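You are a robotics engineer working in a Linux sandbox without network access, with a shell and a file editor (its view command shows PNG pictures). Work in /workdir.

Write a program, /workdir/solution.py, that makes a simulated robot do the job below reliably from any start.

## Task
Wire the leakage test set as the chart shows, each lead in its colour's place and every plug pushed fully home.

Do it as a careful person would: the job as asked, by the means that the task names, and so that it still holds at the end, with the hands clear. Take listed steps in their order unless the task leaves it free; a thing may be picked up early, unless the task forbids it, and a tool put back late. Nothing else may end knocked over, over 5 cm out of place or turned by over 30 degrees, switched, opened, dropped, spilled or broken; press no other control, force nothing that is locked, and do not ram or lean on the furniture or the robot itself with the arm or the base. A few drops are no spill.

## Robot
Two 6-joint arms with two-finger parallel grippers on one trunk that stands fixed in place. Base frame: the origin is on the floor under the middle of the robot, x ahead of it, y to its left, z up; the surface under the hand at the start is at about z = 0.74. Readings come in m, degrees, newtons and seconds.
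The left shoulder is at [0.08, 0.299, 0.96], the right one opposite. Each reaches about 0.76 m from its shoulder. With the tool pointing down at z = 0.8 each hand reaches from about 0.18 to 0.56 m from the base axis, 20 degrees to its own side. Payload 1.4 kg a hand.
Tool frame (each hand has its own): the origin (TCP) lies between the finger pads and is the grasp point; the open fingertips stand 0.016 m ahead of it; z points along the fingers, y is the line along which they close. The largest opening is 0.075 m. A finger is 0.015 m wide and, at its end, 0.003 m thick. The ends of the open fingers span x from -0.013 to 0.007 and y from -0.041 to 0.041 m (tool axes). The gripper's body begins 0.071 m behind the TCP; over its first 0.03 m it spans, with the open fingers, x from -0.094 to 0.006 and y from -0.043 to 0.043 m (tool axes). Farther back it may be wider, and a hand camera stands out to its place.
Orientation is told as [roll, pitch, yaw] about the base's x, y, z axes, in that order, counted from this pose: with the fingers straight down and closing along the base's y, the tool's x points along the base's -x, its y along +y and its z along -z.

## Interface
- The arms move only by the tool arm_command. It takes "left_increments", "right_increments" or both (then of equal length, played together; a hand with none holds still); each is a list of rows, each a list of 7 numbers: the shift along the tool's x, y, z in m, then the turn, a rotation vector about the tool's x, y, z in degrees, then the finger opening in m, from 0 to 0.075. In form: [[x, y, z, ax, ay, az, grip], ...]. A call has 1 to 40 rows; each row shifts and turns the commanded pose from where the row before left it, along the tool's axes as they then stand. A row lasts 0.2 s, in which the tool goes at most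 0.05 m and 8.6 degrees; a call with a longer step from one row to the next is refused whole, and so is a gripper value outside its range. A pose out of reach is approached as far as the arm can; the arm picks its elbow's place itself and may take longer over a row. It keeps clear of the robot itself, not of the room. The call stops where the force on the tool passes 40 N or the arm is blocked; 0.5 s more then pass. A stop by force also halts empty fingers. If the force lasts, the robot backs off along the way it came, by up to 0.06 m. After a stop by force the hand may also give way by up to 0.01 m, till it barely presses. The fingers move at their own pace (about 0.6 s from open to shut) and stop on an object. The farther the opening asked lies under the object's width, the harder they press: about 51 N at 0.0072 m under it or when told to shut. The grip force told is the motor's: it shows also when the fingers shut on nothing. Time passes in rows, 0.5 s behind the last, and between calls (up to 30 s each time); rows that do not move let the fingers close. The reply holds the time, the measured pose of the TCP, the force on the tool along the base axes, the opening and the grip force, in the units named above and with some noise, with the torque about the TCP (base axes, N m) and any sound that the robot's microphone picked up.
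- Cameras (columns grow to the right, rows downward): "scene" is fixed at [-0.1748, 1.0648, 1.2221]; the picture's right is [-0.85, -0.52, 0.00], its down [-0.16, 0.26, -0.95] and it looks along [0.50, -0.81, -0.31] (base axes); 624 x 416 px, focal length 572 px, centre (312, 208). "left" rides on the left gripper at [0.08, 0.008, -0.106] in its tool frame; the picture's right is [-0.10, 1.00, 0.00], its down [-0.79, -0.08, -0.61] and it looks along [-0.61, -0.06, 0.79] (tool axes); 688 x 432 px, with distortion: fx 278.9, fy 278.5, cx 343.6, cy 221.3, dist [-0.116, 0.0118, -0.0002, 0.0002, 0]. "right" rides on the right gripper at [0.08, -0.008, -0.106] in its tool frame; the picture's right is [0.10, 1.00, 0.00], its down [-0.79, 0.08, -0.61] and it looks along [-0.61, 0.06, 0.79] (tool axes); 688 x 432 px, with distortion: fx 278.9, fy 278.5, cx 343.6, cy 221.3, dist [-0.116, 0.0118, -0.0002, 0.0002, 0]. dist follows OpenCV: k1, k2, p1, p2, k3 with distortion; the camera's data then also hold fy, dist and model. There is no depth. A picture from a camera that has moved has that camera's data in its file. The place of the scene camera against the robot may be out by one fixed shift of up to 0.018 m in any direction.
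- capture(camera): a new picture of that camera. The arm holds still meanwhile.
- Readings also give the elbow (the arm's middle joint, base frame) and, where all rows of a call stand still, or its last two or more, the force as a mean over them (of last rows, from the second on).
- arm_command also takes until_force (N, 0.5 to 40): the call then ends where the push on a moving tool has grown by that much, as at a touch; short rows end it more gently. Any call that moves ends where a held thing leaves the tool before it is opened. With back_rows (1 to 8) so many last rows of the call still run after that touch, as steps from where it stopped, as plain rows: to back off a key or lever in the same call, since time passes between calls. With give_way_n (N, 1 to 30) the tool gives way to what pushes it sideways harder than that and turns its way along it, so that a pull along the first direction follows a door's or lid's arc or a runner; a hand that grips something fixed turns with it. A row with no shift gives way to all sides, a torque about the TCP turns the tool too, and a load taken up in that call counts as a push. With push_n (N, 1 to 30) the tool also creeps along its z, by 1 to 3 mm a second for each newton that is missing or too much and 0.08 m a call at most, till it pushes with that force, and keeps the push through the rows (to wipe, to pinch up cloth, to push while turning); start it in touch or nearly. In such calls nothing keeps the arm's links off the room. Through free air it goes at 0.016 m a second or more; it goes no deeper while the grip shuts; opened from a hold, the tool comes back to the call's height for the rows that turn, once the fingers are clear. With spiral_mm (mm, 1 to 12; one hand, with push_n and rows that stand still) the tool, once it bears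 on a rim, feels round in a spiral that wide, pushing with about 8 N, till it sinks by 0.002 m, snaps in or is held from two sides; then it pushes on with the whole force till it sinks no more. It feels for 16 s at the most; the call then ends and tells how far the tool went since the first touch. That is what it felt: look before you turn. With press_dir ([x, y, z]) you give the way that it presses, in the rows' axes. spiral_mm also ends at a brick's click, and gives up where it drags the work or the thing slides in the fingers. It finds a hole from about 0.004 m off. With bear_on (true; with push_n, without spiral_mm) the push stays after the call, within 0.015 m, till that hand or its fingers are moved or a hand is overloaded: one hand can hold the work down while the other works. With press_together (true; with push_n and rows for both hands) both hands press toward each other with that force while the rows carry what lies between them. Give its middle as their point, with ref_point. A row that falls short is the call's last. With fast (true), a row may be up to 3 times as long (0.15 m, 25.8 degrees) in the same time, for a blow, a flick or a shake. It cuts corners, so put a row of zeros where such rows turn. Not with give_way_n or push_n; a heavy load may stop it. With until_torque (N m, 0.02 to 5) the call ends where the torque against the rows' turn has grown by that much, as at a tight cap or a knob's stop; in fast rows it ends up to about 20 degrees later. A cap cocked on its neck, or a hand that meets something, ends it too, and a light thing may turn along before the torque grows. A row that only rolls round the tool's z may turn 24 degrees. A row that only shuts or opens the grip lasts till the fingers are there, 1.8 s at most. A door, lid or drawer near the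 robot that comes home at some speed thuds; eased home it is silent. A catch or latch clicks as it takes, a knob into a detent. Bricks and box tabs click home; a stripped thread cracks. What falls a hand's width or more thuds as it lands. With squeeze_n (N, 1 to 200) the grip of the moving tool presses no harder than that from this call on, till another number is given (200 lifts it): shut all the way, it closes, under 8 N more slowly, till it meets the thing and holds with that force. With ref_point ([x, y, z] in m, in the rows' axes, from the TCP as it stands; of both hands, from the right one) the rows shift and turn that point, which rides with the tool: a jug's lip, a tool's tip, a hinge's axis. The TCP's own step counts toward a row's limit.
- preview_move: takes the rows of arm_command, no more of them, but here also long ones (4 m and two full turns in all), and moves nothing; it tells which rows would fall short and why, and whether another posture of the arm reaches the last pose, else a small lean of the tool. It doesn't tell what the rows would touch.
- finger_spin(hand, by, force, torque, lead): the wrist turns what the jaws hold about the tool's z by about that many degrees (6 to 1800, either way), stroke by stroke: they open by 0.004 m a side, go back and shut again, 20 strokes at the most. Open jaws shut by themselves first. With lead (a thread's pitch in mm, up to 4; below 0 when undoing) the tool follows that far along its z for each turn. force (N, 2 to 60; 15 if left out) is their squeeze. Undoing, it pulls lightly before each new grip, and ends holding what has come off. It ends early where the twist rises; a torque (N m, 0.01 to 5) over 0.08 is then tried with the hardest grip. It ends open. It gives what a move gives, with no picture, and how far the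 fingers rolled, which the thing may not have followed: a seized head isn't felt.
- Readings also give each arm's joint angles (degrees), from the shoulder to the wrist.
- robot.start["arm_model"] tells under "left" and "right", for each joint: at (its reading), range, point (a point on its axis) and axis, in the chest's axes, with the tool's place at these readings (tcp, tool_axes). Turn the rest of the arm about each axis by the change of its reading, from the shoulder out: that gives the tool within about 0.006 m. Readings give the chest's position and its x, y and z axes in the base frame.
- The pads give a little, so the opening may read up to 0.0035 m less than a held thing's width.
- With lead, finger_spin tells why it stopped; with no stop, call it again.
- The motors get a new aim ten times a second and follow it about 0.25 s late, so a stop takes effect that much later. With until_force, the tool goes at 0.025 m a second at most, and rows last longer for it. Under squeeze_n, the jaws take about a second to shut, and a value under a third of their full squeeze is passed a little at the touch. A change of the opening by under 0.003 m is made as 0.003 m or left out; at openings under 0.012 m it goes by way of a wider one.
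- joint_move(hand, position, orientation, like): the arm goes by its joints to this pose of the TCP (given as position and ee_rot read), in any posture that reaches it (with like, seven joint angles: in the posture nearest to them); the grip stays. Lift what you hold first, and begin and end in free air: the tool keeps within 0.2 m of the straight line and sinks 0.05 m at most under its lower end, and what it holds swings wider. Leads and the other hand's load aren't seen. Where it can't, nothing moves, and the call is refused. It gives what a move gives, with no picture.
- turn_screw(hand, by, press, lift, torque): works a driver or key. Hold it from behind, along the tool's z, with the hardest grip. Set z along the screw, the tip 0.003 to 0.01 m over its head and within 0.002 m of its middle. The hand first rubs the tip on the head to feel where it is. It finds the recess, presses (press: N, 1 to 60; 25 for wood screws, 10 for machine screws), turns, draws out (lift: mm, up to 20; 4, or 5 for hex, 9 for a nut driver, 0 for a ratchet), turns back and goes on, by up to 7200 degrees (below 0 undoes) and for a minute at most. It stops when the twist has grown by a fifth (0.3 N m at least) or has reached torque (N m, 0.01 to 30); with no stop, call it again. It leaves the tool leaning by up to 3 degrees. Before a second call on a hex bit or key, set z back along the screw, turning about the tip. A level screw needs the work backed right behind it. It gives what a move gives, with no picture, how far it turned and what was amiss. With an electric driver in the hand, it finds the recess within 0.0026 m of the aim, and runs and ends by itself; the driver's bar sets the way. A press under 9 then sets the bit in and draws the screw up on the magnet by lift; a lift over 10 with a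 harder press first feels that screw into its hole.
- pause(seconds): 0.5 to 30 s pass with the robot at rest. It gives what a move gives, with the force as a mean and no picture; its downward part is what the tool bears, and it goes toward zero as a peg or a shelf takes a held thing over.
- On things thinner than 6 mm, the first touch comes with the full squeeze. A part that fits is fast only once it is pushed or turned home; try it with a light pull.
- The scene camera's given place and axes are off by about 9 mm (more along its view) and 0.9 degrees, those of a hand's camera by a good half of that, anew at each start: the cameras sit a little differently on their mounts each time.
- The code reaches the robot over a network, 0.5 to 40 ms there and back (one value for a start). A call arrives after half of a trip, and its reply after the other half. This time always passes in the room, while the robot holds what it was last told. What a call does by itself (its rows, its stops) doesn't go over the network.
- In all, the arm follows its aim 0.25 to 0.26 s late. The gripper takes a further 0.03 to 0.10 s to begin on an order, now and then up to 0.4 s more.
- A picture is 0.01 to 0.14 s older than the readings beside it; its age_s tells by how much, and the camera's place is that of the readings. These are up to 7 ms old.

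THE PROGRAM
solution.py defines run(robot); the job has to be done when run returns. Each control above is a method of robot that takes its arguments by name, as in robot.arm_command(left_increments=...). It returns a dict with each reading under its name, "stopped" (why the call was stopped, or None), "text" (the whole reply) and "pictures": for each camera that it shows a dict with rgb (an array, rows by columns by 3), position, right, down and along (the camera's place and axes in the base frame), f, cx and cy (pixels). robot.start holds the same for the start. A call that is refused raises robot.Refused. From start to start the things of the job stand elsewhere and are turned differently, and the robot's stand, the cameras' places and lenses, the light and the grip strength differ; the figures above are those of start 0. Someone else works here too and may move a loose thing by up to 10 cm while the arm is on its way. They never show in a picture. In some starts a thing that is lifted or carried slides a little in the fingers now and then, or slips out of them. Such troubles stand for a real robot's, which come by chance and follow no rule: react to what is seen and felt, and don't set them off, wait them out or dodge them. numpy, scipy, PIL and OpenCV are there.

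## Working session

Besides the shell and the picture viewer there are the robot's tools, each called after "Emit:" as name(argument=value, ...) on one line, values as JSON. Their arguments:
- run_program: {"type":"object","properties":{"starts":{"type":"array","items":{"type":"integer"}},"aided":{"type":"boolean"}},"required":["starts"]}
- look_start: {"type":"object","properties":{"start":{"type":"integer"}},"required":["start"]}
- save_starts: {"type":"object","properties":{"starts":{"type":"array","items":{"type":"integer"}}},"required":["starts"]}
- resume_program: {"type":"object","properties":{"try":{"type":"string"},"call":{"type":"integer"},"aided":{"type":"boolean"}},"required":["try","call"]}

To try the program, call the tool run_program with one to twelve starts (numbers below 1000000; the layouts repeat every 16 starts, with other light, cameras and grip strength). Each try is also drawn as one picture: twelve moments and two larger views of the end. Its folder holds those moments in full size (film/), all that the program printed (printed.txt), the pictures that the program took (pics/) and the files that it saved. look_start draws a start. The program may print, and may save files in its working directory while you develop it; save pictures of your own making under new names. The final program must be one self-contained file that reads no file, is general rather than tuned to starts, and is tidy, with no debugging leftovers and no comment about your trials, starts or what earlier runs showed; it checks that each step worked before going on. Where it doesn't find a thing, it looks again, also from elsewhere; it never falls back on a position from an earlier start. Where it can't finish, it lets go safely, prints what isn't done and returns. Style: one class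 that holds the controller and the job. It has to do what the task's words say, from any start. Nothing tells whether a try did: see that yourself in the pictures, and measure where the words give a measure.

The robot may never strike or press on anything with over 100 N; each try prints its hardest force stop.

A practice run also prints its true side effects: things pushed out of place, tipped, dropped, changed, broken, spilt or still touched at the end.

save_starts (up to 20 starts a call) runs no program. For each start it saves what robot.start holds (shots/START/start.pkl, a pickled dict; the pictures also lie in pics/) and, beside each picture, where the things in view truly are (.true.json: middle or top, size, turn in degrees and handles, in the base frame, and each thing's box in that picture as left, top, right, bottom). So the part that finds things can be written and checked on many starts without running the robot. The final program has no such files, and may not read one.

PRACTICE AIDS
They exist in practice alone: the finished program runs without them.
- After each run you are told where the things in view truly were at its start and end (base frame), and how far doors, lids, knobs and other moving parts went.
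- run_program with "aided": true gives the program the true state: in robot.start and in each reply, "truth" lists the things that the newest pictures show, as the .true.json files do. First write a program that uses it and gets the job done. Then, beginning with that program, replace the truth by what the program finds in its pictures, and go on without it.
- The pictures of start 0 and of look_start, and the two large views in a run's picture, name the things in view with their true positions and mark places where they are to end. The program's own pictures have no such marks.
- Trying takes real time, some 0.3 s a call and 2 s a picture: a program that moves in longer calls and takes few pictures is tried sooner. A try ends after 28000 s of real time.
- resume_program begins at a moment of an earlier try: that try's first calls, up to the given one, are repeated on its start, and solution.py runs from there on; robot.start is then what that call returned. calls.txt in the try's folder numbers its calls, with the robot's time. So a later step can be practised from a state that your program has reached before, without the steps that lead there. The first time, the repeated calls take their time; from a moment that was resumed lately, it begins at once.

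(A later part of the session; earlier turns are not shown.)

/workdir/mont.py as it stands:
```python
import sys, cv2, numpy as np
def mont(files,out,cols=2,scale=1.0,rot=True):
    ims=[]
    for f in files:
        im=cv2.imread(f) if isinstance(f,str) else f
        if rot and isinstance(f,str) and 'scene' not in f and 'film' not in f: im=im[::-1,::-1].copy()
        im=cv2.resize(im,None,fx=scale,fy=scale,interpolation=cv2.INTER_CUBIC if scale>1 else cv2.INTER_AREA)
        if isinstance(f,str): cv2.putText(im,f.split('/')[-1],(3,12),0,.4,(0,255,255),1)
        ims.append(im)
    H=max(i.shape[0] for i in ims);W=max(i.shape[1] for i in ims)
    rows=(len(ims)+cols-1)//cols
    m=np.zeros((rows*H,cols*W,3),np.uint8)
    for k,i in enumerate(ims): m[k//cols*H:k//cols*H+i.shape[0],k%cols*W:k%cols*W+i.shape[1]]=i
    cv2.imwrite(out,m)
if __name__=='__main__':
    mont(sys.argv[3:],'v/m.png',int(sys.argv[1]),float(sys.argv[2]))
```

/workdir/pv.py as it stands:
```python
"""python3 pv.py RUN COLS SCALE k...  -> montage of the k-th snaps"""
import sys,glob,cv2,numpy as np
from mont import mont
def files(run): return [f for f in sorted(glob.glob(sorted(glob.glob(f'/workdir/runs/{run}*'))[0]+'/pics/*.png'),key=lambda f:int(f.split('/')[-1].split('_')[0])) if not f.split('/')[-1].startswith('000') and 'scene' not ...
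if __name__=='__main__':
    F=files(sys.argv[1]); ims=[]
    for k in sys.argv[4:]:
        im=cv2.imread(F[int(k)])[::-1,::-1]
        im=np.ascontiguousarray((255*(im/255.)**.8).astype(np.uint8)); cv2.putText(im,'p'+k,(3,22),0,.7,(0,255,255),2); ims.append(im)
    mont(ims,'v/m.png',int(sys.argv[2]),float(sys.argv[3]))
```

```bash
cd /workdir; sed -n 1320,1592p solution.py
```

```text
        groups = [[socket for socket in panel if self.chart[socket] in colours] for panel in PANEL_SOCKETS]
        for group in filter(None, groups if self.working == "left" else groups[::-1]):
            middle = group[len(group) // 2]
            view = self.look_at(middle, SOCKET_Y[group].mean() - SOCKET_Y[middle])
            for socket in group:
                out = self.standing_out(view, socket)
                if out is not None:
                    self.plugged[socket] = self.chart[socket]
                if socket in self.plugged and (out is not None and out < HOME or self.secure(socket)):
                    self.checked.add(socket)

    # ---------------------------------------------------------------- the job

    def read_chart(self):
        for hand in (self.working, *HANDS):
            self.use(hand)
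            readings = []
            for x, y, z, yaw, tilt in CHART_POSES:
                target = hand_pose((x, y, z), yaw, tilt)
                if self.spare(hand, target) > 5:
                    self.travel(hand, target, step=0.04)
                    readings.append(self.chart_colours(self.snap(hand)))
                    if readings[-1] and readings.count(readings[-1]) == 2:
                        return readings[-1]
        raise self.Stuck("the chart cannot be read")

    def sockets_of(self, colour):
        return [socket for socket in range(10) if self.chart[socket] == colour]

    def open_sockets(self, colour):
        return [socket for socket in self.sockets_of(colour) if socket not in self.plugged]

    def locate(self, colour):
        """Find the loose plugs of a lead, first where they were last seen, then all along the bench.
        Returns them and the pictures that show them."""
        wanted, best, shown = len(self.open_sockets(colour)), [], []
        places, edge = [], self.on_bench(pose(TRUNK))[0, 3] + 0.05
        if self.loose[colour]:
            x, y = np.mean([plug.pose[:2, 3] for plug in self.loose[colour]], 0)
            places = [(np.clip(x + 0.12, -0.07, 0.03), y)]
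        for x, y in places + [(0, SOCKET_Y[self.sockets_of(colour)].mean()), (0.03, 0.17), (-0.05, 0.09), (0.03, 0),
                              (-0.05, -0.09), (0.03, -0.17), (-0.06, 0.2), (-0.06, -0.2)]:
            views = self.overview(y, x)
            plugs = self.find_plugs(views, colour)
            for plug in plugs:
                plug.score *= 0.6 ** sum(distance(plug.pose, other.pose) < 0.012 for other in self.mistaken)
                plug.score *= 0.5 if abs(plug.pose[1, 3]) > 0.275 or plug.pose[0, 3] < edge else 1
                plug.score *= apply(plug.pose, [[PIN_TIP, 0, 0], [RELIEF_END, 0, 0]])[:, 0].max() < 0.008
            plugs = self.distinct(plugs)[:wanted]
            if plugs and (not best or plugs[0].score > best[0].score):
                best, shown = plugs, views
            if best and best[0].score > 0.42:
                break
        if not best:
            raise self.Stuck("no loose %s plug is to be seen" % colour)
        self.loose[colour] = [plug for plug in best if plug.score > min(0.42, 0.7 * best[0].score)]
        return self.loose[colour], shown

    def pair_up(self, plugs, sockets):
        """Which plug goes into which socket next: the plug on the sockets' side, and into the farther
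        socket unless that drags the other plug along.  After three vain grasps its twin goes first."""
        side = np.sign(SOCKET_Y[sockets].mean() - np.mean([plug.pose[1, 3] for plug in plugs]))
        plugs = sorted(plugs, key=lambda plug: -side * plug.pose[1, 3])
        sockets = sorted(sockets, key=lambda socket: -side * SOCKET_Y[socket])
        if len(self.ways_tried) > 2:
            return plugs[-1], sockets[-1]
        drags = abs(SOCKET_Y[sockets[0]] - plugs[-1].pose[1, 3]) > 0.34
        return plugs[0], sockets[-1 if drags else 0]

    def choose_grasp(self, plug, socket=None):
        """The hand and the style in which to take a plug, and whether it can go straight to this socket.
        A plug that the fingers cannot get at, or that has given trouble, is taken by its cable."""
        backs = (0.0, 0.02, 0.035, 0.05) if self.setbacks < 2 else (0.02, 0.035, 0.05, 0.0)
        self.setbacks = self.setbacks if self.setbacks < 2 else 0
        spare_there = {hand: 0 if socket is None else self.spare(hand, self.at_socket(socket)) for hand in HANDS}
        for back in backs:
            options = []
            for hand, turn, tilt in itertools.product(HANDS, (0, 15, -15, 30, -30, 180), (TILT, 14, 0)):
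                grasp, *tipped = (self.hold_on(plug.pose, turn, tilt + more, back)[0] for more in (0, -6, 10))
                spare = min(self.spare(hand, grasp), *(self.aim_for(hand, other)[1] for other in tipped))
                if spare > 4 and self.clearance(grasp, 0.026) > 0.001:
                    direct = turn != 180 and tilt == TILT and not back and spare_there[hand] > 8
                    spare = min(spare, spare_there[hand] if direct else 30, 30)
                    worth = 100 * direct - min(abs(turn), 40) + 0.2 * tilt + 0.5 * spare
                    worth += 3 * (hand == self.working) - 30 * self.hands_failed.count(hand) ** 2
                    options.append((worth, hand, dict(turn=turn, tilt=tilt, back=back), direct))
            if options:
                return max(options, key=lambda option: option[0])[1:]
        raise self.Stuck("a %s plug lies out of reach" % plug.colour)

    def advance(self, colour):
        """Take one of a lead's loose plugs into its socket, or at least to a better place."""
        plugs, views = self.locate(colour)
        plug, socket = self.pair_up(plugs, self.open_sockets(colour))
        hand, style, direct = self.choose_grasp(plug, socket)
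        self.use(hand)
        if not direct:
            views = views + self.overview(self.middle(), -0.05)
        held = self.pick(hand, plug, style)
        if held is None:
            return
        if style["back"]:
            self.draw_out(views, hand, held, plug, socket)
        elif self.lift(hand, colour, held):
            self.ways_tried, self.hands_failed, self.setbacks = [], [], 0
            self.deliver(views, hand, held, plug, socket, direct)
        else:
            self.setbacks += 2
            if self.gap(hand) > 0.007:
                self.shift(hand, (0, 0, (plug.pose @ inverse(held) - self.where(hand))[2, 3] + 0.003), until_force=SNAG)
            self.let_go(hand)

    def draw_out(self, views, hand, held, plug, socket):
        """Pull a plug backward into the open by its cable."""
        back = -plug.pose[:2, 0]
        self.shift(hand, (0.02 * min(0, back[0]), 0.02 * back[1], 0.003), until_force=SNAG)
        near = plug.pose[:2, 3] + 0.06 * back
        plug.pose = self.free_spot(views, hand, held, plug, near, self.hand_for(socket), sliding=True)
        self.slide_to(hand, held, plug.pose)

    def deliver(self, views, hand, held, plug, socket, direct):
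        """Put the lifted plug into its socket or, failing that, down where it can be taken well."""
        anchor = self.anchor(plug)
        if direct and self.insert(hand, socket, held, anchor):
            self.plugged[socket] = plug.colour
            self.loose[plug.colour] = [twin for twin in self.loose[plug.colour] if twin is not plug]
            self.let_go(hand)
            self.secure(socket)
        elif self.gap(hand) > 0.007:
            plug.pose = self.free_spot(views, hand, held, plug, (-0.12, SOCKET_Y[socket]), self.hand_for(socket))
            if not direct:
                self.carry(hand, held, pose((0, 0, 0.03)) @ plug.pose, anchor)
            self.lay_down(hand, held, plug.pose)
        else:
            self.let_go(hand)

    def clear_away(self, colour, order):
        """Slide this lead's plugs out of the space over which the leads before it in this order will hang."""
        for _ in range(3):
            plugs, views = self.locate(colour)
            slides = []
            for plug in self.covered(plugs, order):
                hand, style, _ = self.choose_grasp(plug)
                held = self.hold_on(plug.pose, **style)[1]
                spot = self.free_spot(views, hand, held, plug, plug.pose[:2, 3], hand, sliding=True)
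                before, after = self.overhang(order[:order.index(colour)], [plug.pose[:, 3], spot[:, 3]])
                if after < before - 0.01:
                    slides.append((plug, spot, hand, style))
            if not slides:
                return
            plug, spot, hand, style = min(slides, key=lambda slide: distance(slide[0].pose, slide[1]))
            held = self.pick(hand, plug, style)
            if held is not None:
                self.ways_tried, self.hands_failed, self.setbacks = [], [], 0
                plug.pose = spot
                self.slide_to(hand, held, spot)
            if not self.covered(plugs, order):
                return

    def make_room(self, colour):
        """Clear the plugs of later leads out of the space over which this lead will hang."""
        order = self.order[self.order.index(colour):]
        views = self.overview(SOCKET_Y[self.sockets_of(colour)].mean())
        for other in order[:0:-1]:
            plugs = self.distinct(self.find_plugs(views, other), 0.42)[:2]
            if self.covered(plugs, [colour, other]):
                self.loose[other] = plugs
                self.clear_away(other, order)

    def plug_in(self, colour):
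        """Plug in what is loose of this lead, unless its plugs turn out not to be where they seemed to be."""
        mistakes = len(self.mistaken)
        for _ in range(7):
            if self.open_sockets(colour) and len(self.mistaken) < mistakes + 2:
                self.advance(colour)

    def raised(self, hand, place):
        """The hand's pose at a place over the bench: the higher, the more it points away from its shoulder."""
        away = np.degrees(np.arctan2(place[1] - self.middle() - 0.3 * SIDE[hand], 0.35))
        share = (place[2] - 0.1) / LEAD_LENGTH
        return hand_pose(place, share * away, TILT + share * 55)

    def pull_free(self, colour):
        """Free a plug that cannot be got at: unplug its twin, raise the lead until it hangs clear,
        lower it onto an open place and plug the twin in again."""
        socket, other = sorted(self.sockets_of(colour), key=lambda socket: socket not in self.plugged)
        views = self.overview(SOCKET_Y[[socket, other]].mean())
        view = self.look_at(socket)
        hand, held = view.hand, self.hold_on(lying(0, 0))[1]
        twin = SimpleNamespace(colour=colour, pose=self.seat(socket))
        self.loose[colour] = []
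        spot = self.free_spot(views, hand, held, twin, (-0.1, SOCKET_Y[other]), self.hand_for(other))
        if not self.take_seated(view, socket):
            self.let_go(hand)
            return
        self.shift(hand, (-0.05, 0, 0))
        del self.plugged[socket]
        x, y = spot[0, 3], np.clip(spot[1, 3], -0.14, 0.14)
        self.loose[colour] = [twin, SimpleNamespace(colour=colour, pose=lying(x, y))]
        rise = np.linspace((-0.09, SOCKET_Y[socket], 0.1), (x + 0.07, y, LEAD_LENGTH + 0.05), 4)
        fall = np.linspace((x + 0.07, y, LEAD_LENGTH - 0.04), (max(x - 0.07, -0.22), y, 0.15), 4)
        if not self.move(hand, *[self.raised(hand, place) for place in rise], step=0.02, until_force=SNAG):
            self.move(hand, *[self.raised(hand, place) for place in fall], step=0.012)
        self.deliver(views, hand, held, twin, socket, self.holds_plug(hand))

    def attempt(self, step, *arguments):
        """Run one step of the job; if it gets stuck, tell why and put down what the hand holds."""
        try:
            return step(*arguments)
        except (self.Stuck, self.robot.Refused, np.linalg.LinAlgError) as reason:
            print("A step did not work:", reason)
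        hand = self.working
        if self.grip[hand] == 0 and self.holds_plug(hand):
            here = self.where(hand)
            self.lay_down(hand, self.hold_on(lying(0, 0))[1], lying(min(here[0, 3], -0.09), here[1, 3], facing(here)))
        return None

    def prepare(self):
        """Calibrate both hands, read the chart, find the leads and choose their order."""
        self.errors, self.sightings = self.expected_errors()[0], []
        for hand in ("right", "left"):
            self.use(hand)
            self.survey(hand)
        self.chart = self.read_chart()
        found = {colour: [] for colour in HUES}
        for y in (0.13, -0.13):
            views = self.overview(y)
            for colour in HUES:
                found[colour] += self.find_plugs(views, colour)
        for colour in HUES:
            self.loose[colour] = self.distinct(found[colour], 0.42)[:2]
        plugs = sum(self.loose.values(), [])
        self.order = list(min(itertools.permutations(HUES),
                              key=lambda order: len(self.covered(plugs, order)) + 1.5 * (order != tuple(HUES))))

    def wire(self):
        """Work on the first lead that is not yet home, then check all; one that keeps failing has to wait."""
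        tries = dict.fromkeys(self.order, 0)
        while True:
            waiting = [colour for colour in self.order
                       if tries[colour] < 5 and not self.checked.issuperset(self.sockets_of(colour))]
            if not waiting:
                return
            colour = min(waiting, key=lambda colour: tries[colour] // 3)
            if not tries[colour] and colour != self.order[-1]:
                self.attempt(self.make_room, colour)
            tries[colour] += 1
            self.attempt(self.plug_in, colour)
            if len(self.open_sockets(colour)) == 1:
                self.attempt(self.inspect, [colour])
            if len(self.open_sockets(colour)) == 1:
                self.attempt(self.pull_free, colour)
                self.attempt(self.plug_in, colour)
            self.attempt(self.inspect, [colour for colour in self.order if tries[colour]])

    def do_job(self):
        """Do the whole job, take the hands clear and tell what is not done."""
        for _ in range(2):
            if self.chart is None:
                self.attempt(self.prepare)
        if self.chart:
            self.wire()
        self.attempt(self.park, self.working)
        if self.chart is None:
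            print("Not done: no lead is plugged in, as the test set or its chart could not be made out.")
            return
        for socket, colour in enumerate(self.chart):
            if socket not in self.checked:
                print("Not done: no %s plug was seen fully home in socket %d from the left." % (colour, socket + 1))


def run(robot):
    LeakageSetWiring(robot).do_job()
```

```bash
cd /workdir; awk '{print $4,$5,$6,$7,$8}' runs/043_start514/calls.txt | sort | uniq -c; ls src; cat build.py; ls runs/043_start514/pics | head; ls runs/043_start514/pics | wc -l; cat sm.py
```

```text
    487 arm_command    
    175 capture    
0_head.py
1_arm.py
2_see.py
3_plug.py
4_move.py
5_job.py
"""build the single file"""
import glob,re,sys
src=''.join(open(f).read().rstrip('\n')+'\n\n' for f in sorted(glob.glob('/workdir/src/*.py')))
L=[l for l in src.split('\n') if not (l.endswith('# dev') or l.strip().startswith(('self.note(','print("   ')))]
s=re.sub(r'\n\n\n+(    )',r'\n\n\1','\n'.join(L)).rstrip('\n')
s+='\n\n\ndef run(robot):\n    LeakageSetWiring(robot).do_job()\n'
open(sys.argv[1],'w').write(s); compile(s,'x','exec')
for i,l in enumerate(s.split('\n')):
    if len(l)>120: print(i+1,len(l),l.strip()[:70])
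000_left.json
000_left.png
000_right.json
000_right.png
000_scene.json
000_scene.png
005_right.json
005_right.png
007_right.json
007_right.png
356
"""compact summary of runs: python3 sm.py PREFIX"""
import sys,glob,re,numpy as np
for d in sorted(glob.glob('/workdir/runs/'+sys.argv[1]+'*')):
    print('==',d.split('/')[-1]); out=''
    for l in open(d+'/printed.txt'):
        l=re.sub(r'\s+',' ',l).replace('[ ','[').strip(); w=l.split()
        if not w: continue
        err=re.search(r'err \[(.*?)\] (\S+) tilt (\S+)',l); e=[float(x) for x in err.group(1).split()] if err else None
        q=re.search(r' q(\S+)',l); n=re.search(r' n(\d+) p(\d+)',l); h=re.search(r' h(\S+) p',l)
        if w[0] in('red','green','yellow','blue','black'): print(out) if out else 0; out='%s %s %s t%s/%s%s'%(w[0],w[1],w[2][0],w[3],w[4],'' if w[5]=='True' else ' VIA')
        elif w[0]=='hover': out+=' n%s p%s h%s q%.2f'%(n.group(1),n.group(2),h.group(1),float(q.group(1)))+(' ERR%s'%e if e and np.linalg.norm(e)>3 else '')+(' tilt'+err.group(3) if err and abs(float(err.group(3))-90)>2 else '')
        elif w[0]=='shut': g=float(re.search(r'gap(\S+)',l).group(1)); out+=' GAP%.0f'%g if abs(g-13.2)>1.2 else ''
        elif w[0]=='hidden': out+=' HID'+'/'.join(w[1:]) if float(w[1])>.08 or float(w[2])>.25 or float(w[3])<.45 else ''
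        elif w[0]=='slide': out+=' SL%s/%s'%(w[1],w[2]) if abs(float(w[1]))>2 or float(w[2])>.15 else ''
        elif w[0]=='laid': out+=' laid'+re.search(r'\[.*?\]',l).group(0)
        elif w[0]=='[short]': out+=' SHORT'+w[1]
        elif w[0]=='near': last=e
        elif w[0]=='stand': last=None
        elif w[0]=='press':
            k=re.findall(r'(\d+)/\S+?:(\S+?)\(',l); out+=' |%s F%s/%d d%s%s'%(' '.join('%.0f'%x for x in last) if last else '',k[-1][0],len(k),k[-1][1],'' if w[-1]=='True' else ' NOSNAP'); last=None
        elif w[0]=='out':
            s,o=max(eval(l[l.index('['):])); out+=' OUT%s:%.2f/%.1f'%(w[1],s,o*1e3) if s<.7 or o>.001 else ''
        elif w[0]=='[stop]': out+=' STOP%s(%s)'%(w[1],' '.join(w[8:])[-28:])
        elif w[0]=='found': 
            if e and np.linalg.norm(e)>6 and float(q.group(1))>.5: out+=' FALSE:%s p%s q%.2f'%(w[1],n.group(2),float(q.group(1)))
        elif w[0] in('first','flat','way','seen','lifted','in','[extra]'): 
            if w[0]=='[extra]' and 'snap' not in l: out+=' '+l[8:60]
        else: print(out) if out else 0; out=l[:200]
    print(out)
```

```bash
cd /workdir; cat > tl.py <<'E'
"""timeline of a run: durations between captures with camera places"""
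import sys,glob,json,numpy as np
d=sorted(glob.glob('/workdir/runs/'+sys.argv[1]+'*'))[0]
pics={int(f.split('/')[-1].split('_')[0]):f for f in glob.glob(d+'/pics/*.json') if 'true' not in f}
t0=0; out=[];k=0
for l in open(d+'/calls.txt'):
    w=l.split(); n=int(w[0]); t=float(w[1])
    if w[3]=='capture':
        j=json.load(open(pics[n])); 
        print(' '.join(out),'| p%d n%d t%.0f %s'%(k,n,t,pics[n].split('_')[-1][0]),np.round(j['position'],2).tolist()); out=[];k+=1
    else: out.append('%.1f'%(t-t0))
    t0=t
print(out)
E
python3 tl.py 043_start514; cat runs/043_start514/pics/007_right.json
```

```text
{"position": [0.2371, 0.0585, 0.9765], "right": [-0.0136, 0.9997, -0.0239], "down": [0.3726, 0.0272, 0.9275], "along": [0.9279, 0.0037, -0.3729], "f": 278.9, "cx": 343.6, "cy": 221.3, "fy": 278.5, "dist": [-0.116, 0.0118, -0.0002, 0.0002, 0], "model": "radial", "age_s": 0.043}Traceback (most recent call last):
  File "/workdir/tl.py", line 9, in <module>
    j=json.load(open(pics[n]));
                     ~~~~^^^
KeyError: 4
```

View /workdir/runs/043_start514/film.png

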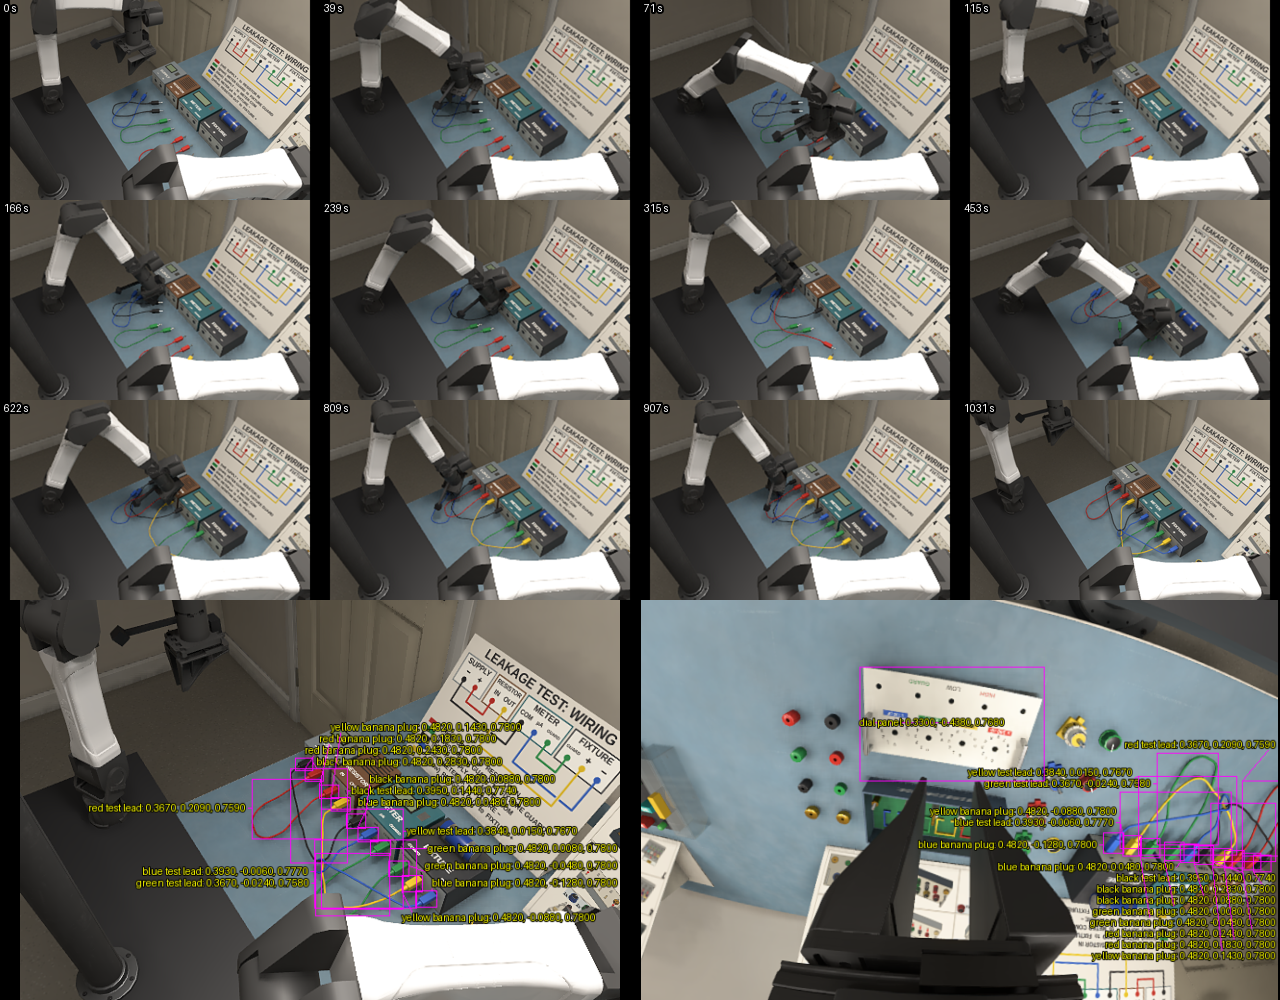

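```bash
cd /workdir; cat > tl.py <<'E'
"""timeline of a run: durations between captures with camera places"""
import sys,glob,json,numpy as np
d=sorted(glob.glob('/workdir/runs/'+sys.argv[1]+'*'))[0]
pics=[f for f in sorted(glob.glob(d+'/pics/*.json'),key=lambda f:int(f.split('/')[-1].split('_')[0])) if 'true' not in f and not f.split('/')[-1].startswith('000')]
t0=0; out=[];k=0
for l in open(d+'/calls.txt'):
    w=l.split(); n=int(w[0]); t=float(w[1])
    if w[3]=='capture':
        j=json.load(open(pics[k]))
        if n>=int(sys.argv[2]): print(' '.join(out),'| p%d n%d t%.0f %s'%(k,n,t,pics[k].split('_')[-1][0]),*np.round(np.array(j['position'])*100).astype(int).tolist())
        out=[];k+=1
    else: out.append('%.1f'%(t-t0))
    t0=t
print(out)
E
python3 tl.py 043_start514 60
```

```text
5.8 | p27 n60 t97 l 32 14 90
1.6 | p28 n62 t98 l 29 19 87
1.5 1.7 1.1 1.6 1.1 | p29 n68 t106 l 29 19 81
2.4 1.1 1.2 1.5 2.0 | p30 n74 t114 l 23 25 100
1.8 | p31 n76 t116 l 29 31 100
7.1 | p32 n78 t123 l 24 4 100
1.8 | p33 n80 t124 l 31 12 101
4.4 | p34 n82 t129 l 27 9 90
1.3 | p35 n84 t130 l 28 14 86
1.4 1.7 0.9 1.2 1.5 1.1 | p36 n91 t138 l 28 14 82
3.4 1.1 1.2 1.5 3.5 | p37 n97 t149 l 24 15 100
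1.7 | p38 n99 t151 l 31 22 100
6.2 | p39 n101 t157 l 29 22 89
1.4 | p40 n103 t158 l 32 27 87
1.4 1.8 0.9 0.9 1.2 1.5 0.9 1.2 | p41 n112 t168 l 32 27 81
2.6 | p42 n114 t171 l 31 27 85
5.5 | p43 n116 t176 l 31 29 85
1.2 0.9 0.9 | p44 n120 t179 l 32 29 85
1.0 | p45 n122 t180 l 32 29 85
1.4 1.5 1.5 1.6 1.5 1.5 1.6 1.5 1.3 1.4 2.9 1.1 1.2 1.5 1.8 | p46 n138 t204 l 33 29 91
2.5 | p47 n140 t206 l 24 13 100
1.8 | p48 n142 t208 l 31 20 100
6.1 | p49 n144 t214 l 27 18 90
1.3 | p50 n146 t216 l 30 23 86
1.4 1.7 1.0 0.9 0.9 1.2 1.5 0.9 1.2 | p51 n156 t226 l 30 23 81
2.6 | p52 n158 t229 l 29 23 85
5.8 | p53 n160 t235 l 30 9 85
1.2 1.0 0.9 0.9 | p54 n165 t239 l 32 9 85
1.1 0.9 0.9 0.9 | p55 n170 t242 l 32 9 85
1.4 1.5 1.5 1.6 1.5 1.6 1.3 2.3 1.1 1.2 1.5 1.4 | p56 n183 t260 l 33 9 91
2.7 | p57 n185 t263 l 33 29 91
2.6 | p58 n187 t266 l 33 9 91
2.2 | p59 n189 t268 l 21 19 100
1.7 | p60 n191 t270 l 28 25 101
5.3 | p61 n193 t275 l 24 -6 101
1.8 | p62 n195 t277 l 31 1 100
4.1 | p63 n197 t281 l 27 -6 90
1.4 | p64 n199 t283 l 28 0 87
1.5 1.7 0.9 1.2 1.5 0.9 1.2 | p65 n207 t292 l 27 0 82
2.6 | p66 n209 t294 l 26 1 86
20.6 | p67 n211 t315 l 30 25 85
1.2 0.9 0.9 | p68 n215 t318 l 32 25 85
1.3 1.6 1.5 1.5 1.6 1.5 1.5 1.4 2.5 1.3 1.2 1.5 1.4 | p69 n229 t338 l 33 25 91
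3.2 | p70 n231 t341 l 24 -8 101
1.7 | p71 n233 t343 l 31 -1 100
6.0 | p72 n235 t349 l 33 5 90
1.6 | p73 n237 t350 l 38 7 87
1.4 1.8 1.1 1.5 1.0 1.1 | p74 n244 t358 l 38 7 82
2.6 | p75 n246 t361 l 37 8 86
18.5 | p76 n248 t380 l 31 19 85
1.2 0.9 0.9 1.0 | p77 n253 t384 l 32 19 85
1.0 | p78 n255 t385 l 32 19 85
1.4 1.6 1.5 1.5 1.3 1.4 1.5 1.3 1.4 2.3 1.1 1.2 1.5 1.6 | p79 n270 t405 l 33 19 91
1.9 | p80 n272 t407 l 33 27 91
1.9 | p81 n274 t409 l 33 19 91
2.1 | p82 n276 t411 l 33 9 91
2.9 | p83 n278 t414 l 21 -5 100
1.8 | p84 n280 t416 l 28 2 101
4.1 | p85 n282 t420 l 21 4 100
1.8 | p86 n284 t422 l 28 12 100
4.1 | p87 n286 t426 l 25 4 90
1.3 | p88 n288 t427 l 27 9 87
1.4 1.5 1.2 1.5 1.1 | p89 n294 t434 l 27 10 82
2.7 | p90 n296 t437 l 26 10 86
16.7 | p91 n298 t453 l 30 -4 85
1.2 0.9 1.0 | p92 n302 t456 l 32 -4 85
1.4 1.5 1.6 1.3 1.6 1.5 1.5 1.6 2.3 1.1 1.2 1.5 1.4 | p93 n316 t476 l 33 -4 91
2.4 | p94 n318 t478 l 20 7 100
1.8 | p95 n320 t480 l 27 14 100
3.8 5.0 | p96 n323 t489 r 36 -6 90
1.4 | p97 n325 t490 r 31 -3 87
1.4 1.7 1.0 1.1 1.5 1.6 0.9 0.9 1.2 | p98 n335 t502 r 31 -3 81
2.6 | p99 n337 t504 r 30 -4 85
15.1 | p100 n339 t519 r 31 0 85
1.2 1.0 0.9 1.0 | p101 n344 t523 r 32 0 85
1.4 1.5 1.6 1.5 1.5 1.5 1.6 2.3 1.3 1.2 1.5 1.6 | p102 n357 t542 r 33 0 91
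1.6 | p103 n359 t544 r 33 -5 91
2.1 | p104 n361 t546 r 33 4 91
3.9 3.7 | p105 n364 t553 l 33 19 91
1.8 | p106 n366 t555 l 33 27 91
3.1 | p107 n368 t558 l 20 0 100
1.8 | p108 n370 t560 l 28 7 101
4.3 2.9 | p109 n373 t567 r 24 -16 101
1.8 | p110 n375 t569 r 31 -10 101
4.7 5.0 | p111 n378 t579 l 24 -10 90
1.3 | p112 n380 t580 l 25 -15 87
1.6 1.6 0.9 1.1 1.6 0.9 0.9 1.2 | p113 n389 t590 l 26 -15 82
2.6 | p114 n391 t593 l 25 -15 86
20.2 | p115 n393 t613 l 30 15 85
1.2 1.0 | p116 n396 t615 l 32 15 85
1.4 1.5 1.6 1.5 1.3 1.6 1.5 2.3 1.2 1.1 1.5 1.4 | p117 n409 t633 l 33 15 91
3.1 2.5 | p118 n412 t638 r 24 -18 101
1.8 | p119 n414 t640 r 31 -11 101
5.9 | p120 n416 t646 r 29 -9 90
1.4 | p121 n418 t648 r 33 -5 87
1.8 1.5 0.9 1.0 1.1 1.5 1.0 1.3 | p122 n427 t658 r 32 -4 82
2.6 | p123 n429 t660 r 32 -4 85
9.4 | p124 n431 t670 r 31 -9 85
1.2 0.9 | p125 n434 t672 r 32 -9 85
1.5 1.5 1.5 1.6 1.3 1.5 1.6 1.3 1.3 2.6 1.1 1.1 1.6 1.3 | p126 n449 t693 r 33 -9 91
1.4 | p127 n451 t694 r 33 -7 91
2.1 | p128 n453 t696 r 33 4 91
3.9 3.6 | p129 n456 t704 l 33 17 90
2.1 | p130 n458 t706 l 33 27 91
2.1 | p131 n460 t708 l 23 25 100
1.8 | p132 n462 t710 l 30 32 101
4.7 | p133 n464 t714 l 32 18 89
1.4 | p134 n466 t716 l 29 23 87
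1.4 1.8 0.9 1.1 1.4 1.1 1.2 1.4 1.1 1.1 1.4 1.1 1.0 0.9 1.4 1.2 0.9 0.9 1.2 1.5 2.5 | p135 n488 t742 l 24 27 100
1.7 | p136 n490 t744 l 30 34 100
4.7 | p137 n492 t749 l 32 17 89
1.4 | p138 n494 t750 l 29 22 87
1.4 2.1 1.0 1.5 0.9 1.2 1.4 1.1 1.1 1.4 1.1 1.0 1.1 1.4 1.2 0.9 0.9 1.5 1.1 0.9 1.0 0.9 1.1 1.6 2.5 | p139 n520 t782 l 24 26 100
1.8 | p140 n522 t783 l 30 34 100
5.0 | p141 n524 t788 l 16 -3 100
1.8 | p142 n526 t790 l 23 3 100
3.2 | p143 n528 t793 l 31 16 90
1.4 | p144 n530 t795 l 28 21 87
1.4 2.0 0.9 1.1 1.2 1.3 1.1 1.1 1.6 0.9 1.1 1.6 2.5 1.1 1.2 1.5 2.1 | p145 n548 t818 l 22 23 100
1.8 | p146 n550 t820 l 29 31 100
4.9 | p147 n552 t825 l 29 20 90
1.3 | p148 n554 t827 l 26 24 87
1.4 1.9 0.9 1.2 1.1 1.5 1.0 1.1 | p149 n563 t837 l 26 24 82
2.6 | p150 n565 t839 l 25 24 86
21.9 | p151 n567 t861 l 31 5 85
1.2 0.9 1.0 0.9 | p152 n572 t865 l 32 5 85
1.4 1.5 1.4 1.5 1.5 1.6 1.5 2.3 1.2 1.1 1.5 1.4 | p153 n585 t883 l 33 5 91
2.7 | p154 n587 t886 l 24 25 100
1.7 | p155 n589 t888 l 31 33 100
5.2 | p156 n591 t893 l 16 -4 101
1.8 | p157 n593 t895 l 23 4 100
3.2 | p158 n595 t898 l 34 15 91
1.4 | p159 n597 t899 l 30 19 87
1.4 1.8 1.1 1.5 1.0 1.1 | p160 n604 t907 l 30 18 82
2.6 | p161 n606 t910 l 29 18 86
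27.0 4.7 2.1 1.2 1.1 1.6 4.1 2.9 | p162 n615 t955 r 21 -16 101
1.7 | p163 n617 t956 r 29 -9 101
5.9 | p164 n619 t962 r 24 -4 88
1.4 | p165 n621 t964 r 28 -1 85
1.4 1.6 0.9 1.2 1.5 1.1 | p166 n628 t971 r 28 -1 80
2.6 | p167 n630 t974 r 28 0 83
15.1 | p168 n632 t989 r 31 -13 85
1.2 1.0 0.9 | p169 n636 t992 r 32 -13 85
1.5 1.5 1.5 1.5 1.4 1.5 1.5 1.4 1.3 1.3 2.6 1.1 1.1 1.6 1.5 | p170 n652 t1015 r 33 -13 91
1.6 | p171 n654 t1016 r 33 -9 91
2.3 | p172 n656 t1019 r 34 4 91
3.9 3.8 | p173 n659 t1026 l 33 17 91
2.1 | p174 n661 t1028 l 33 27 90
['2.7']
```

```bash
cd /workdir; export OMP_NUM_THREADS=1; python3 pv.py 043_start514 3 0.9 131 133 134 135 137 138 139 143 144 145 148 149
cp solution.py final_043.py
cat > probe.py <<'E'
def run(robot):
    print(robot.start["text"])
E
cp probe.py solution.py
```

```text
(no output)
```

View /workdir/v/m.png

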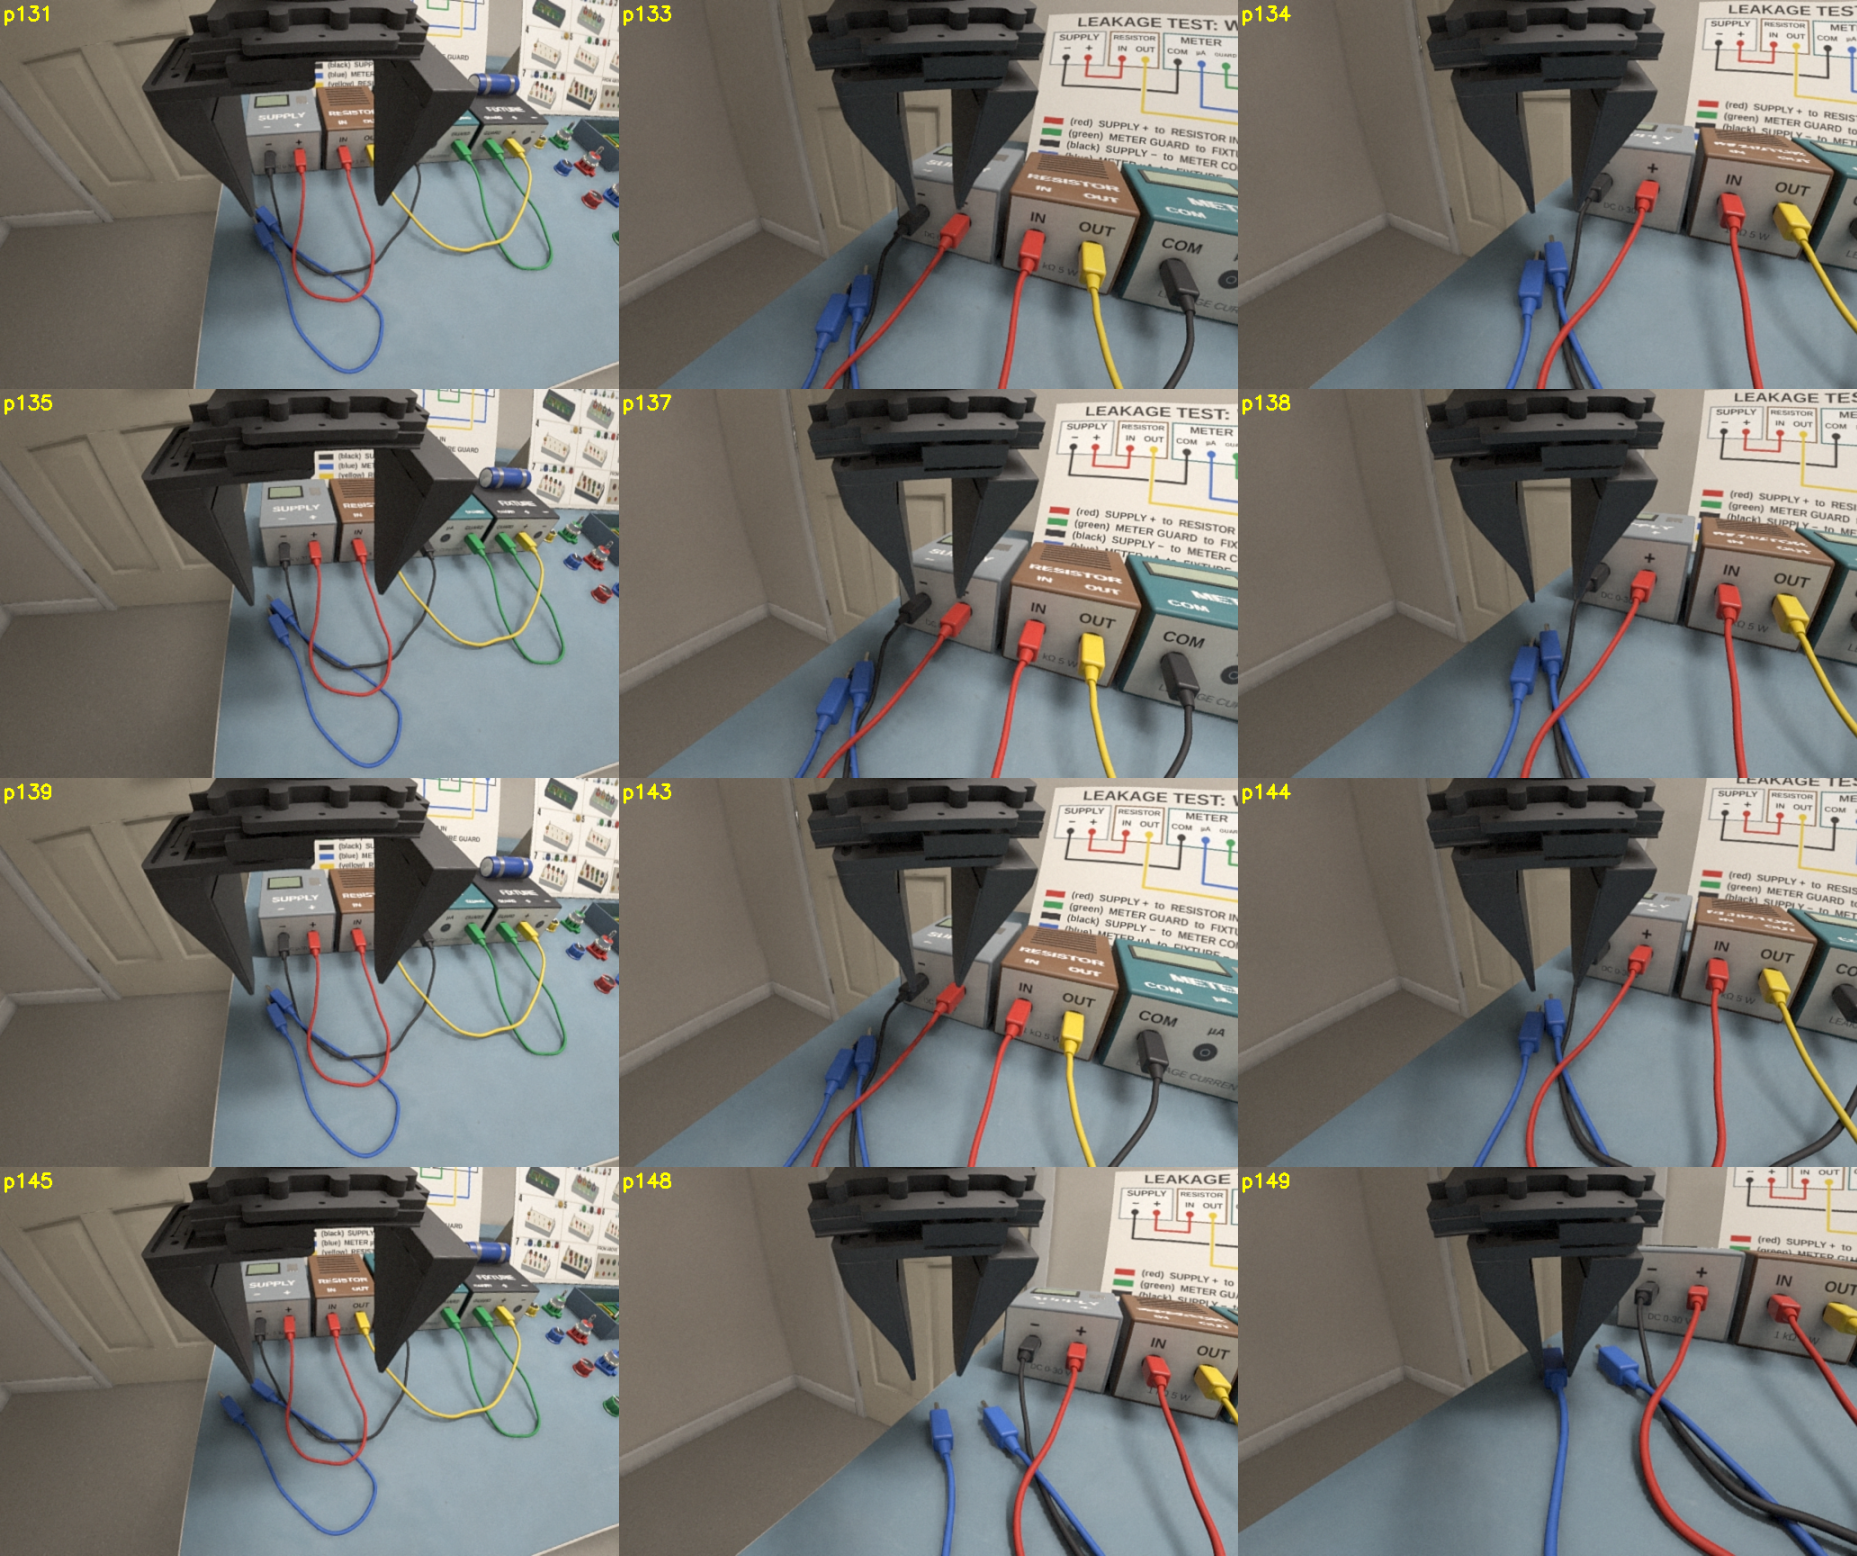

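Emit:
resume_program(try="043_start514", call=530)

```text
start 514: the program ran to its end; ended at 795 s after 0 calls; force stops 0; side effects: none; picture: runs/044_start514/film.png
truly, at the start (base frame, m): blue test lead middle [0.301, 0.216, 0.744]; blue banana plug middle [0.392, 0.296, 0.747], turned -58.0 degrees; blue banana plug middle [0.415, 0.256, 0.747], turned -59.0 degrees; black test lead middle [0.325, 0.231, 0.743]; black banana plug middle [0.439, 0.193, 0.747], turned -119.0 degrees; black banana plug middle [0.417, 0.153, 0.747], turned -120.0 degrees; green test lead middle [0.295, 0.106, 0.743]; green banana plug middle [0.415, 0.094, 0.747], turned -107.0 degrees; green banana plug middle [0.402, 0.05, 0.747], turned -107.0 degrees; red test lead middle [0.298, -0.024, 0.743]; red banana plug middle [0.417, -0.009, 0.747], turned -94.0 degrees; red banana plug middle [0.414, -0.055, 0.747], turned -94.0 degrees; yellow test lead middle [0.29, -0.142, 0.743]; yellow banana plug middle [0.395, -0.098, 0.747], turned -68.0 degrees; yellow banana plug middle [0.412, -0.14, 0.747], turned -68.0 degrees; dial panel middle [0.33, -0.438, 0.768], turned -90.0 degrees
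truly, at the end (base frame, m): blue test lead middle [0.305, 0.235, 0.743]; blue banana plug middle [0.393, 0.299, 0.747], turned -66.0 degrees; blue banana plug middle [0.415, 0.295, 0.747], turned -54.0 degrees; black test lead middle [0.379, 0.194, 0.756]; black banana plug middle [0.482, 0.283, 0.78], turned -90.0 degrees; black banana plug middle [0.482, 0.088, 0.78], turned -90.0 degrees; green test lead middle [0.367, -0.024, 0.759]; green banana plug middle [0.482, 0.008, 0.78], turned -90.0 degrees; green banana plug middle [0.482, -0.048, 0.78], turned -90.0 degrees; red test lead middle [0.367, 0.216, 0.759]; red banana plug middle [0.482, 0.243, 0.78], turned -90.0 degrees; red banana plug middle [0.482, 0.183, 0.78], turned -90.0 degrees; yellow test lead middle [0.379, 0.032, 0.764]; yellow banana plug middle [0.482, 0.143, 0.78], turned -90.0 degrees; yellow banana plug middle [0.482, -0.088, 0.78], turned -90.0 degrees; dial panel middle [0.33, -0.438, 0.768], turned -90.0 degrees
taken
```

```bash
cd /workdir; cp final.py solution.py; ls *.py; ls runs/041_start359 runs/044_start514; cat runs/044_start514/calls.txt | tail -3; diff <(cat runs/041_start359/solution.py) full.py | head -60; cat full.py | head -150
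```

```text
a1.py
a2.py
a3.py
a4.py
a5.py
a6.py
a7.py
an.py
build.py
chk.py
dev.py
devlib.py
e1.py
e2.py
e3.py
e4.py
e5.py
e6.py
e7.py
ed.py
ev.py
final.py
final_023.py
final_030.py
final_040.py
final_043.py
final_new.py
full.py
hv.py
ih.py
k1.py
k2.py
last.py
lay.py
lay2.py
mkih.py
mkih2.py
mont.py
off.py
part.py
pn.py
pp.py
probe.py
pv.py
sh.py
sm.py
solution.py
t1.py
t10.py
t11.py
t12.py
t13.py
t14.py
t15.py
t16.py
t17.py
t18.py
t19.py
t2.py
t20.py
t21.py
t22.py
t23.py
t24.py
t25.py
t26.py
t27.py
t28.py
t29.py
t3.py
t30.py
t31.py
t32.py
t33.py
t34.py
t35.py
t36.py
t4.py
t5.py
t6.py
t7.py
t8.py
t9.py
tl.py
top.py
runs/041_start359:
calls.txt
end.pkl
film
film.png
pics
printed.txt
solution.py
state1.pkl
state102.pkl
state138.pkl
state187.pkl
state19.pkl
state224.pkl
state252.pkl
state276.pkl
state346.pkl
state389.pkl
state437.pkl
state458.pkl
state483.pkl
state555.pkl
trace.txt
views.pkl

runs/044_start514:
calls.txt
film
film.png
pics
printed.txt
solution.py
528 793.4 s capture
529 794.8 s arm_command
530 794.8 s capture
5c5
<     t0=time.time(); r,w=revive(dev_class(globals()),robot,'/workdir/runs/040_start359/state136.pkl'); f=None
---
>     t0=time.time(); r=Spy(robot); w=dev_class(globals())(r); f=None
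7c7
<         w.attempt(w.plug_in,'black'); w.wire(); w.park(w.working); f=sorted(set(range(10))-w.checked)
---
>         w.do_job(); print(w.order); f=sorted(set(range(10))-w.checked)
9c9
<     w.dump(); print('real',round(time.time()-t0)); print(' '*3000,'faulty',f)
---
>     w.dump(); import resource; print('real',round(time.time()-t0),round(time.process_time()),resource.getrusage(0).ru_maxrss>>10); print(' '*3000,'faulty',f)
import sys,traceback,time; sys.path.insert(0,'/workdir')
from devlib import *
exec(source())
def run(robot):
    t0=time.time(); r=Spy(robot); w=dev_class(globals())(r); f=None
    try:
        w.do_job(); print(w.order); f=sorted(set(range(10))-w.checked)
    except Exception: traceback.print_exc(file=sys.stdout)
    w.dump(); import resource; print('real',round(time.time()-t0),round(time.process_time()),resource.getrusage(0).ru_maxrss>>10); print(' '*3000,'faulty',f)
```

```bash
cd /workdir; cat devlib.py; cat runs/041_start359/solution.py; grep -n -i "force" runs/041_start359/trace.txt | head; grep -n "stop" runs/041_start359/printed.txt
```

```text
import pickle,time,numpy as np,cv2,os
np.set_printoptions(suppress=True,precision=4,linewidth=170)
def source(parts=None):
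    import glob
    return ''.join(open(f).read() for f in sorted(glob.glob('/workdir/src/*.py')) if parts is None or f.split('/')[-1][0] in parts)
class Spy:
    """logs calls of the robot"""
    def __init__(s,r): s.r=r; s.start=r.start; s.Refused=r.Refused; s.n=0; s.truth=r.start.get('truth'); s.log=[]; s.last=r.start
    def __getattr__(s,name):
        def f(**kw):
            o=getattr(s.r,name)(**kw); s.n+=1
            if o.get('truth'): s.truth=o['truth']
            if 'clock' in o: s.last=o
            if o.get('stopped'): print('   [stop]',s.n,o['stopped'].split('(the readings')[0].split('; the comm')[0])
            if 'out of reach' in o.get('text',''): print('   [short]',s.n,o['text'].split('out of reach')[1].split('\n')[0][-90:])
            ex={k:v for k,v in o.items() if not k.startswith(('left','right','chest')) and k not in('text','pictures','truth','clock','stopped','taken')}
            ex={k:v for k,v in ex.items() if not k.startswith('stop')}
            if ex: print('   [extra]',s.n,ex)
            return o
        return f
def mm(v): return (np.asarray(v)*1e3).round(1)
def revive(cls,robot,path):
    r=Spy(robot); w=cls.__new__(cls); w.__dict__.update(pickle.load(open(path,'rb'))); w.robot=r; w.reading=r.pause(seconds=.5); return r,w
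def dev_class(G):
    """subclass that logs views and compares with the truth"""
    B=G['LeakageSetWiring']; apply=G['apply']; heading=G['heading']
    class Dev(B):
        views=[]
        def snap(s,hand):
            v=B.snap(s,hand); Dev.views.append(dict(hand=hand,pose=v.pose,gap=v.gap,n=s.robot.n,plugged=dict(s.plugged),truth=s.robot.truth,tips=s.fingertips[hand],lens={k:x for k,x in v.lens.items() if k!='rgb'})); return v
        def look(s,hand):
            v=B.look(s,hand); Dev.views[-1]['pose']=v.pose; return v
        def play(s,hand,rows,**o):
            st=B.play(s,hand,rows,**o); import sys as _s
            f=_s._getframe(1); names=[]
            while f and f.f_code.co_name not in('run',): names.append(f.f_code.co_name); f=f.f_back
            h=s.where(hand)
            print(s.robot.n,'%.1f'%s.reading['clock'],hand[0],'<'.join(names[:4]),len(rows),mm(h[:3,3]),np.round(s.reading[hand+'_ft_force']).astype(int),'g%.1f'%(1e3*s.reading[hand+'_finger_gap']),str(st)[:12] if st else '',file=open('trace.txt','a'))
            return st
        def locate(s,c):
            s.save('state%d.pkl'%s.robot.n); s.dump(); s.count=getattr(s,'count',0)+1
            if s.count>getattr(s,'limit',36): raise RuntimeError('limit')
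            return B.locate(s,c)
        def origin(s):
            return np.array([min((.49,.54),key=lambda x:abs(x-s.errors[0])),min((-.072,-.022,.028,.078,.128,.178),key=lambda y:abs(y-s.errors[1])),.74])
        def note(s,tag,colour,p,val):
            t=''
            T=[t for t in (s.robot.truth or []) if t['name']==colour+' banana plug']
            if T:
                c=apply(p,[.0085,0,0]); k=min(T,key=lambda t:np.linalg.norm(t['centre']-s.origin()-c))
                t=' err %s %.0f tilt %s'%(mm(c-(k['centre']-s.origin())),(np.degrees(heading(p))-k['yaw']+45)%90-45,k['tilt'])
            print(' %s %s n%d p%d %s h%.0f p%.1f q%.3f gap%.1f%s'%(tag,colour,s.robot.n,len(Dev.views)-1,mm(p[:3,3]),np.degrees(heading(p)),np.degrees(np.arcsin(p[2,0])),val,1e3*s.reading[s.working+'_finger_gap'],t))
        def save(s,name='state.pkl'):
            pickle.dump({k:v for k,v in s.__dict__.items() if k not in('robot','reading')},open(name,'wb'))
        def dump(s):
            s.save('end.pkl')
            pickle.dump(Dev.views,open('views.pkl','wb'))
    return Dev
import sys,traceback,time; sys.path.insert(0,'/workdir')
from devlib import *
exec(source())
def run(robot):
    t0=time.time(); r,w=revive(dev_class(globals()),robot,'/workdir/runs/040_start359/state136.pkl'); f=None
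    try:
        w.attempt(w.plug_in,'black'); w.wire(); w.park(w.working); f=sorted(set(range(10))-w.checked)
    except Exception: traceback.print_exc(file=sys.stdout)
    w.dump(); print('real',round(time.time()-t0)); print(' '*3000,'faulty',f)
95:   [stop] 246 stopped in row 1 (left hand): the force on the tool passed its limit at 40 N 
97:   [stop] 248 stopped in row 1 (left hand): the force on the tool passed its limit at 50 N 
202:   [stop] 480 stopped in row 19 (left hand): the force on the tool changed by as much as was asked
```

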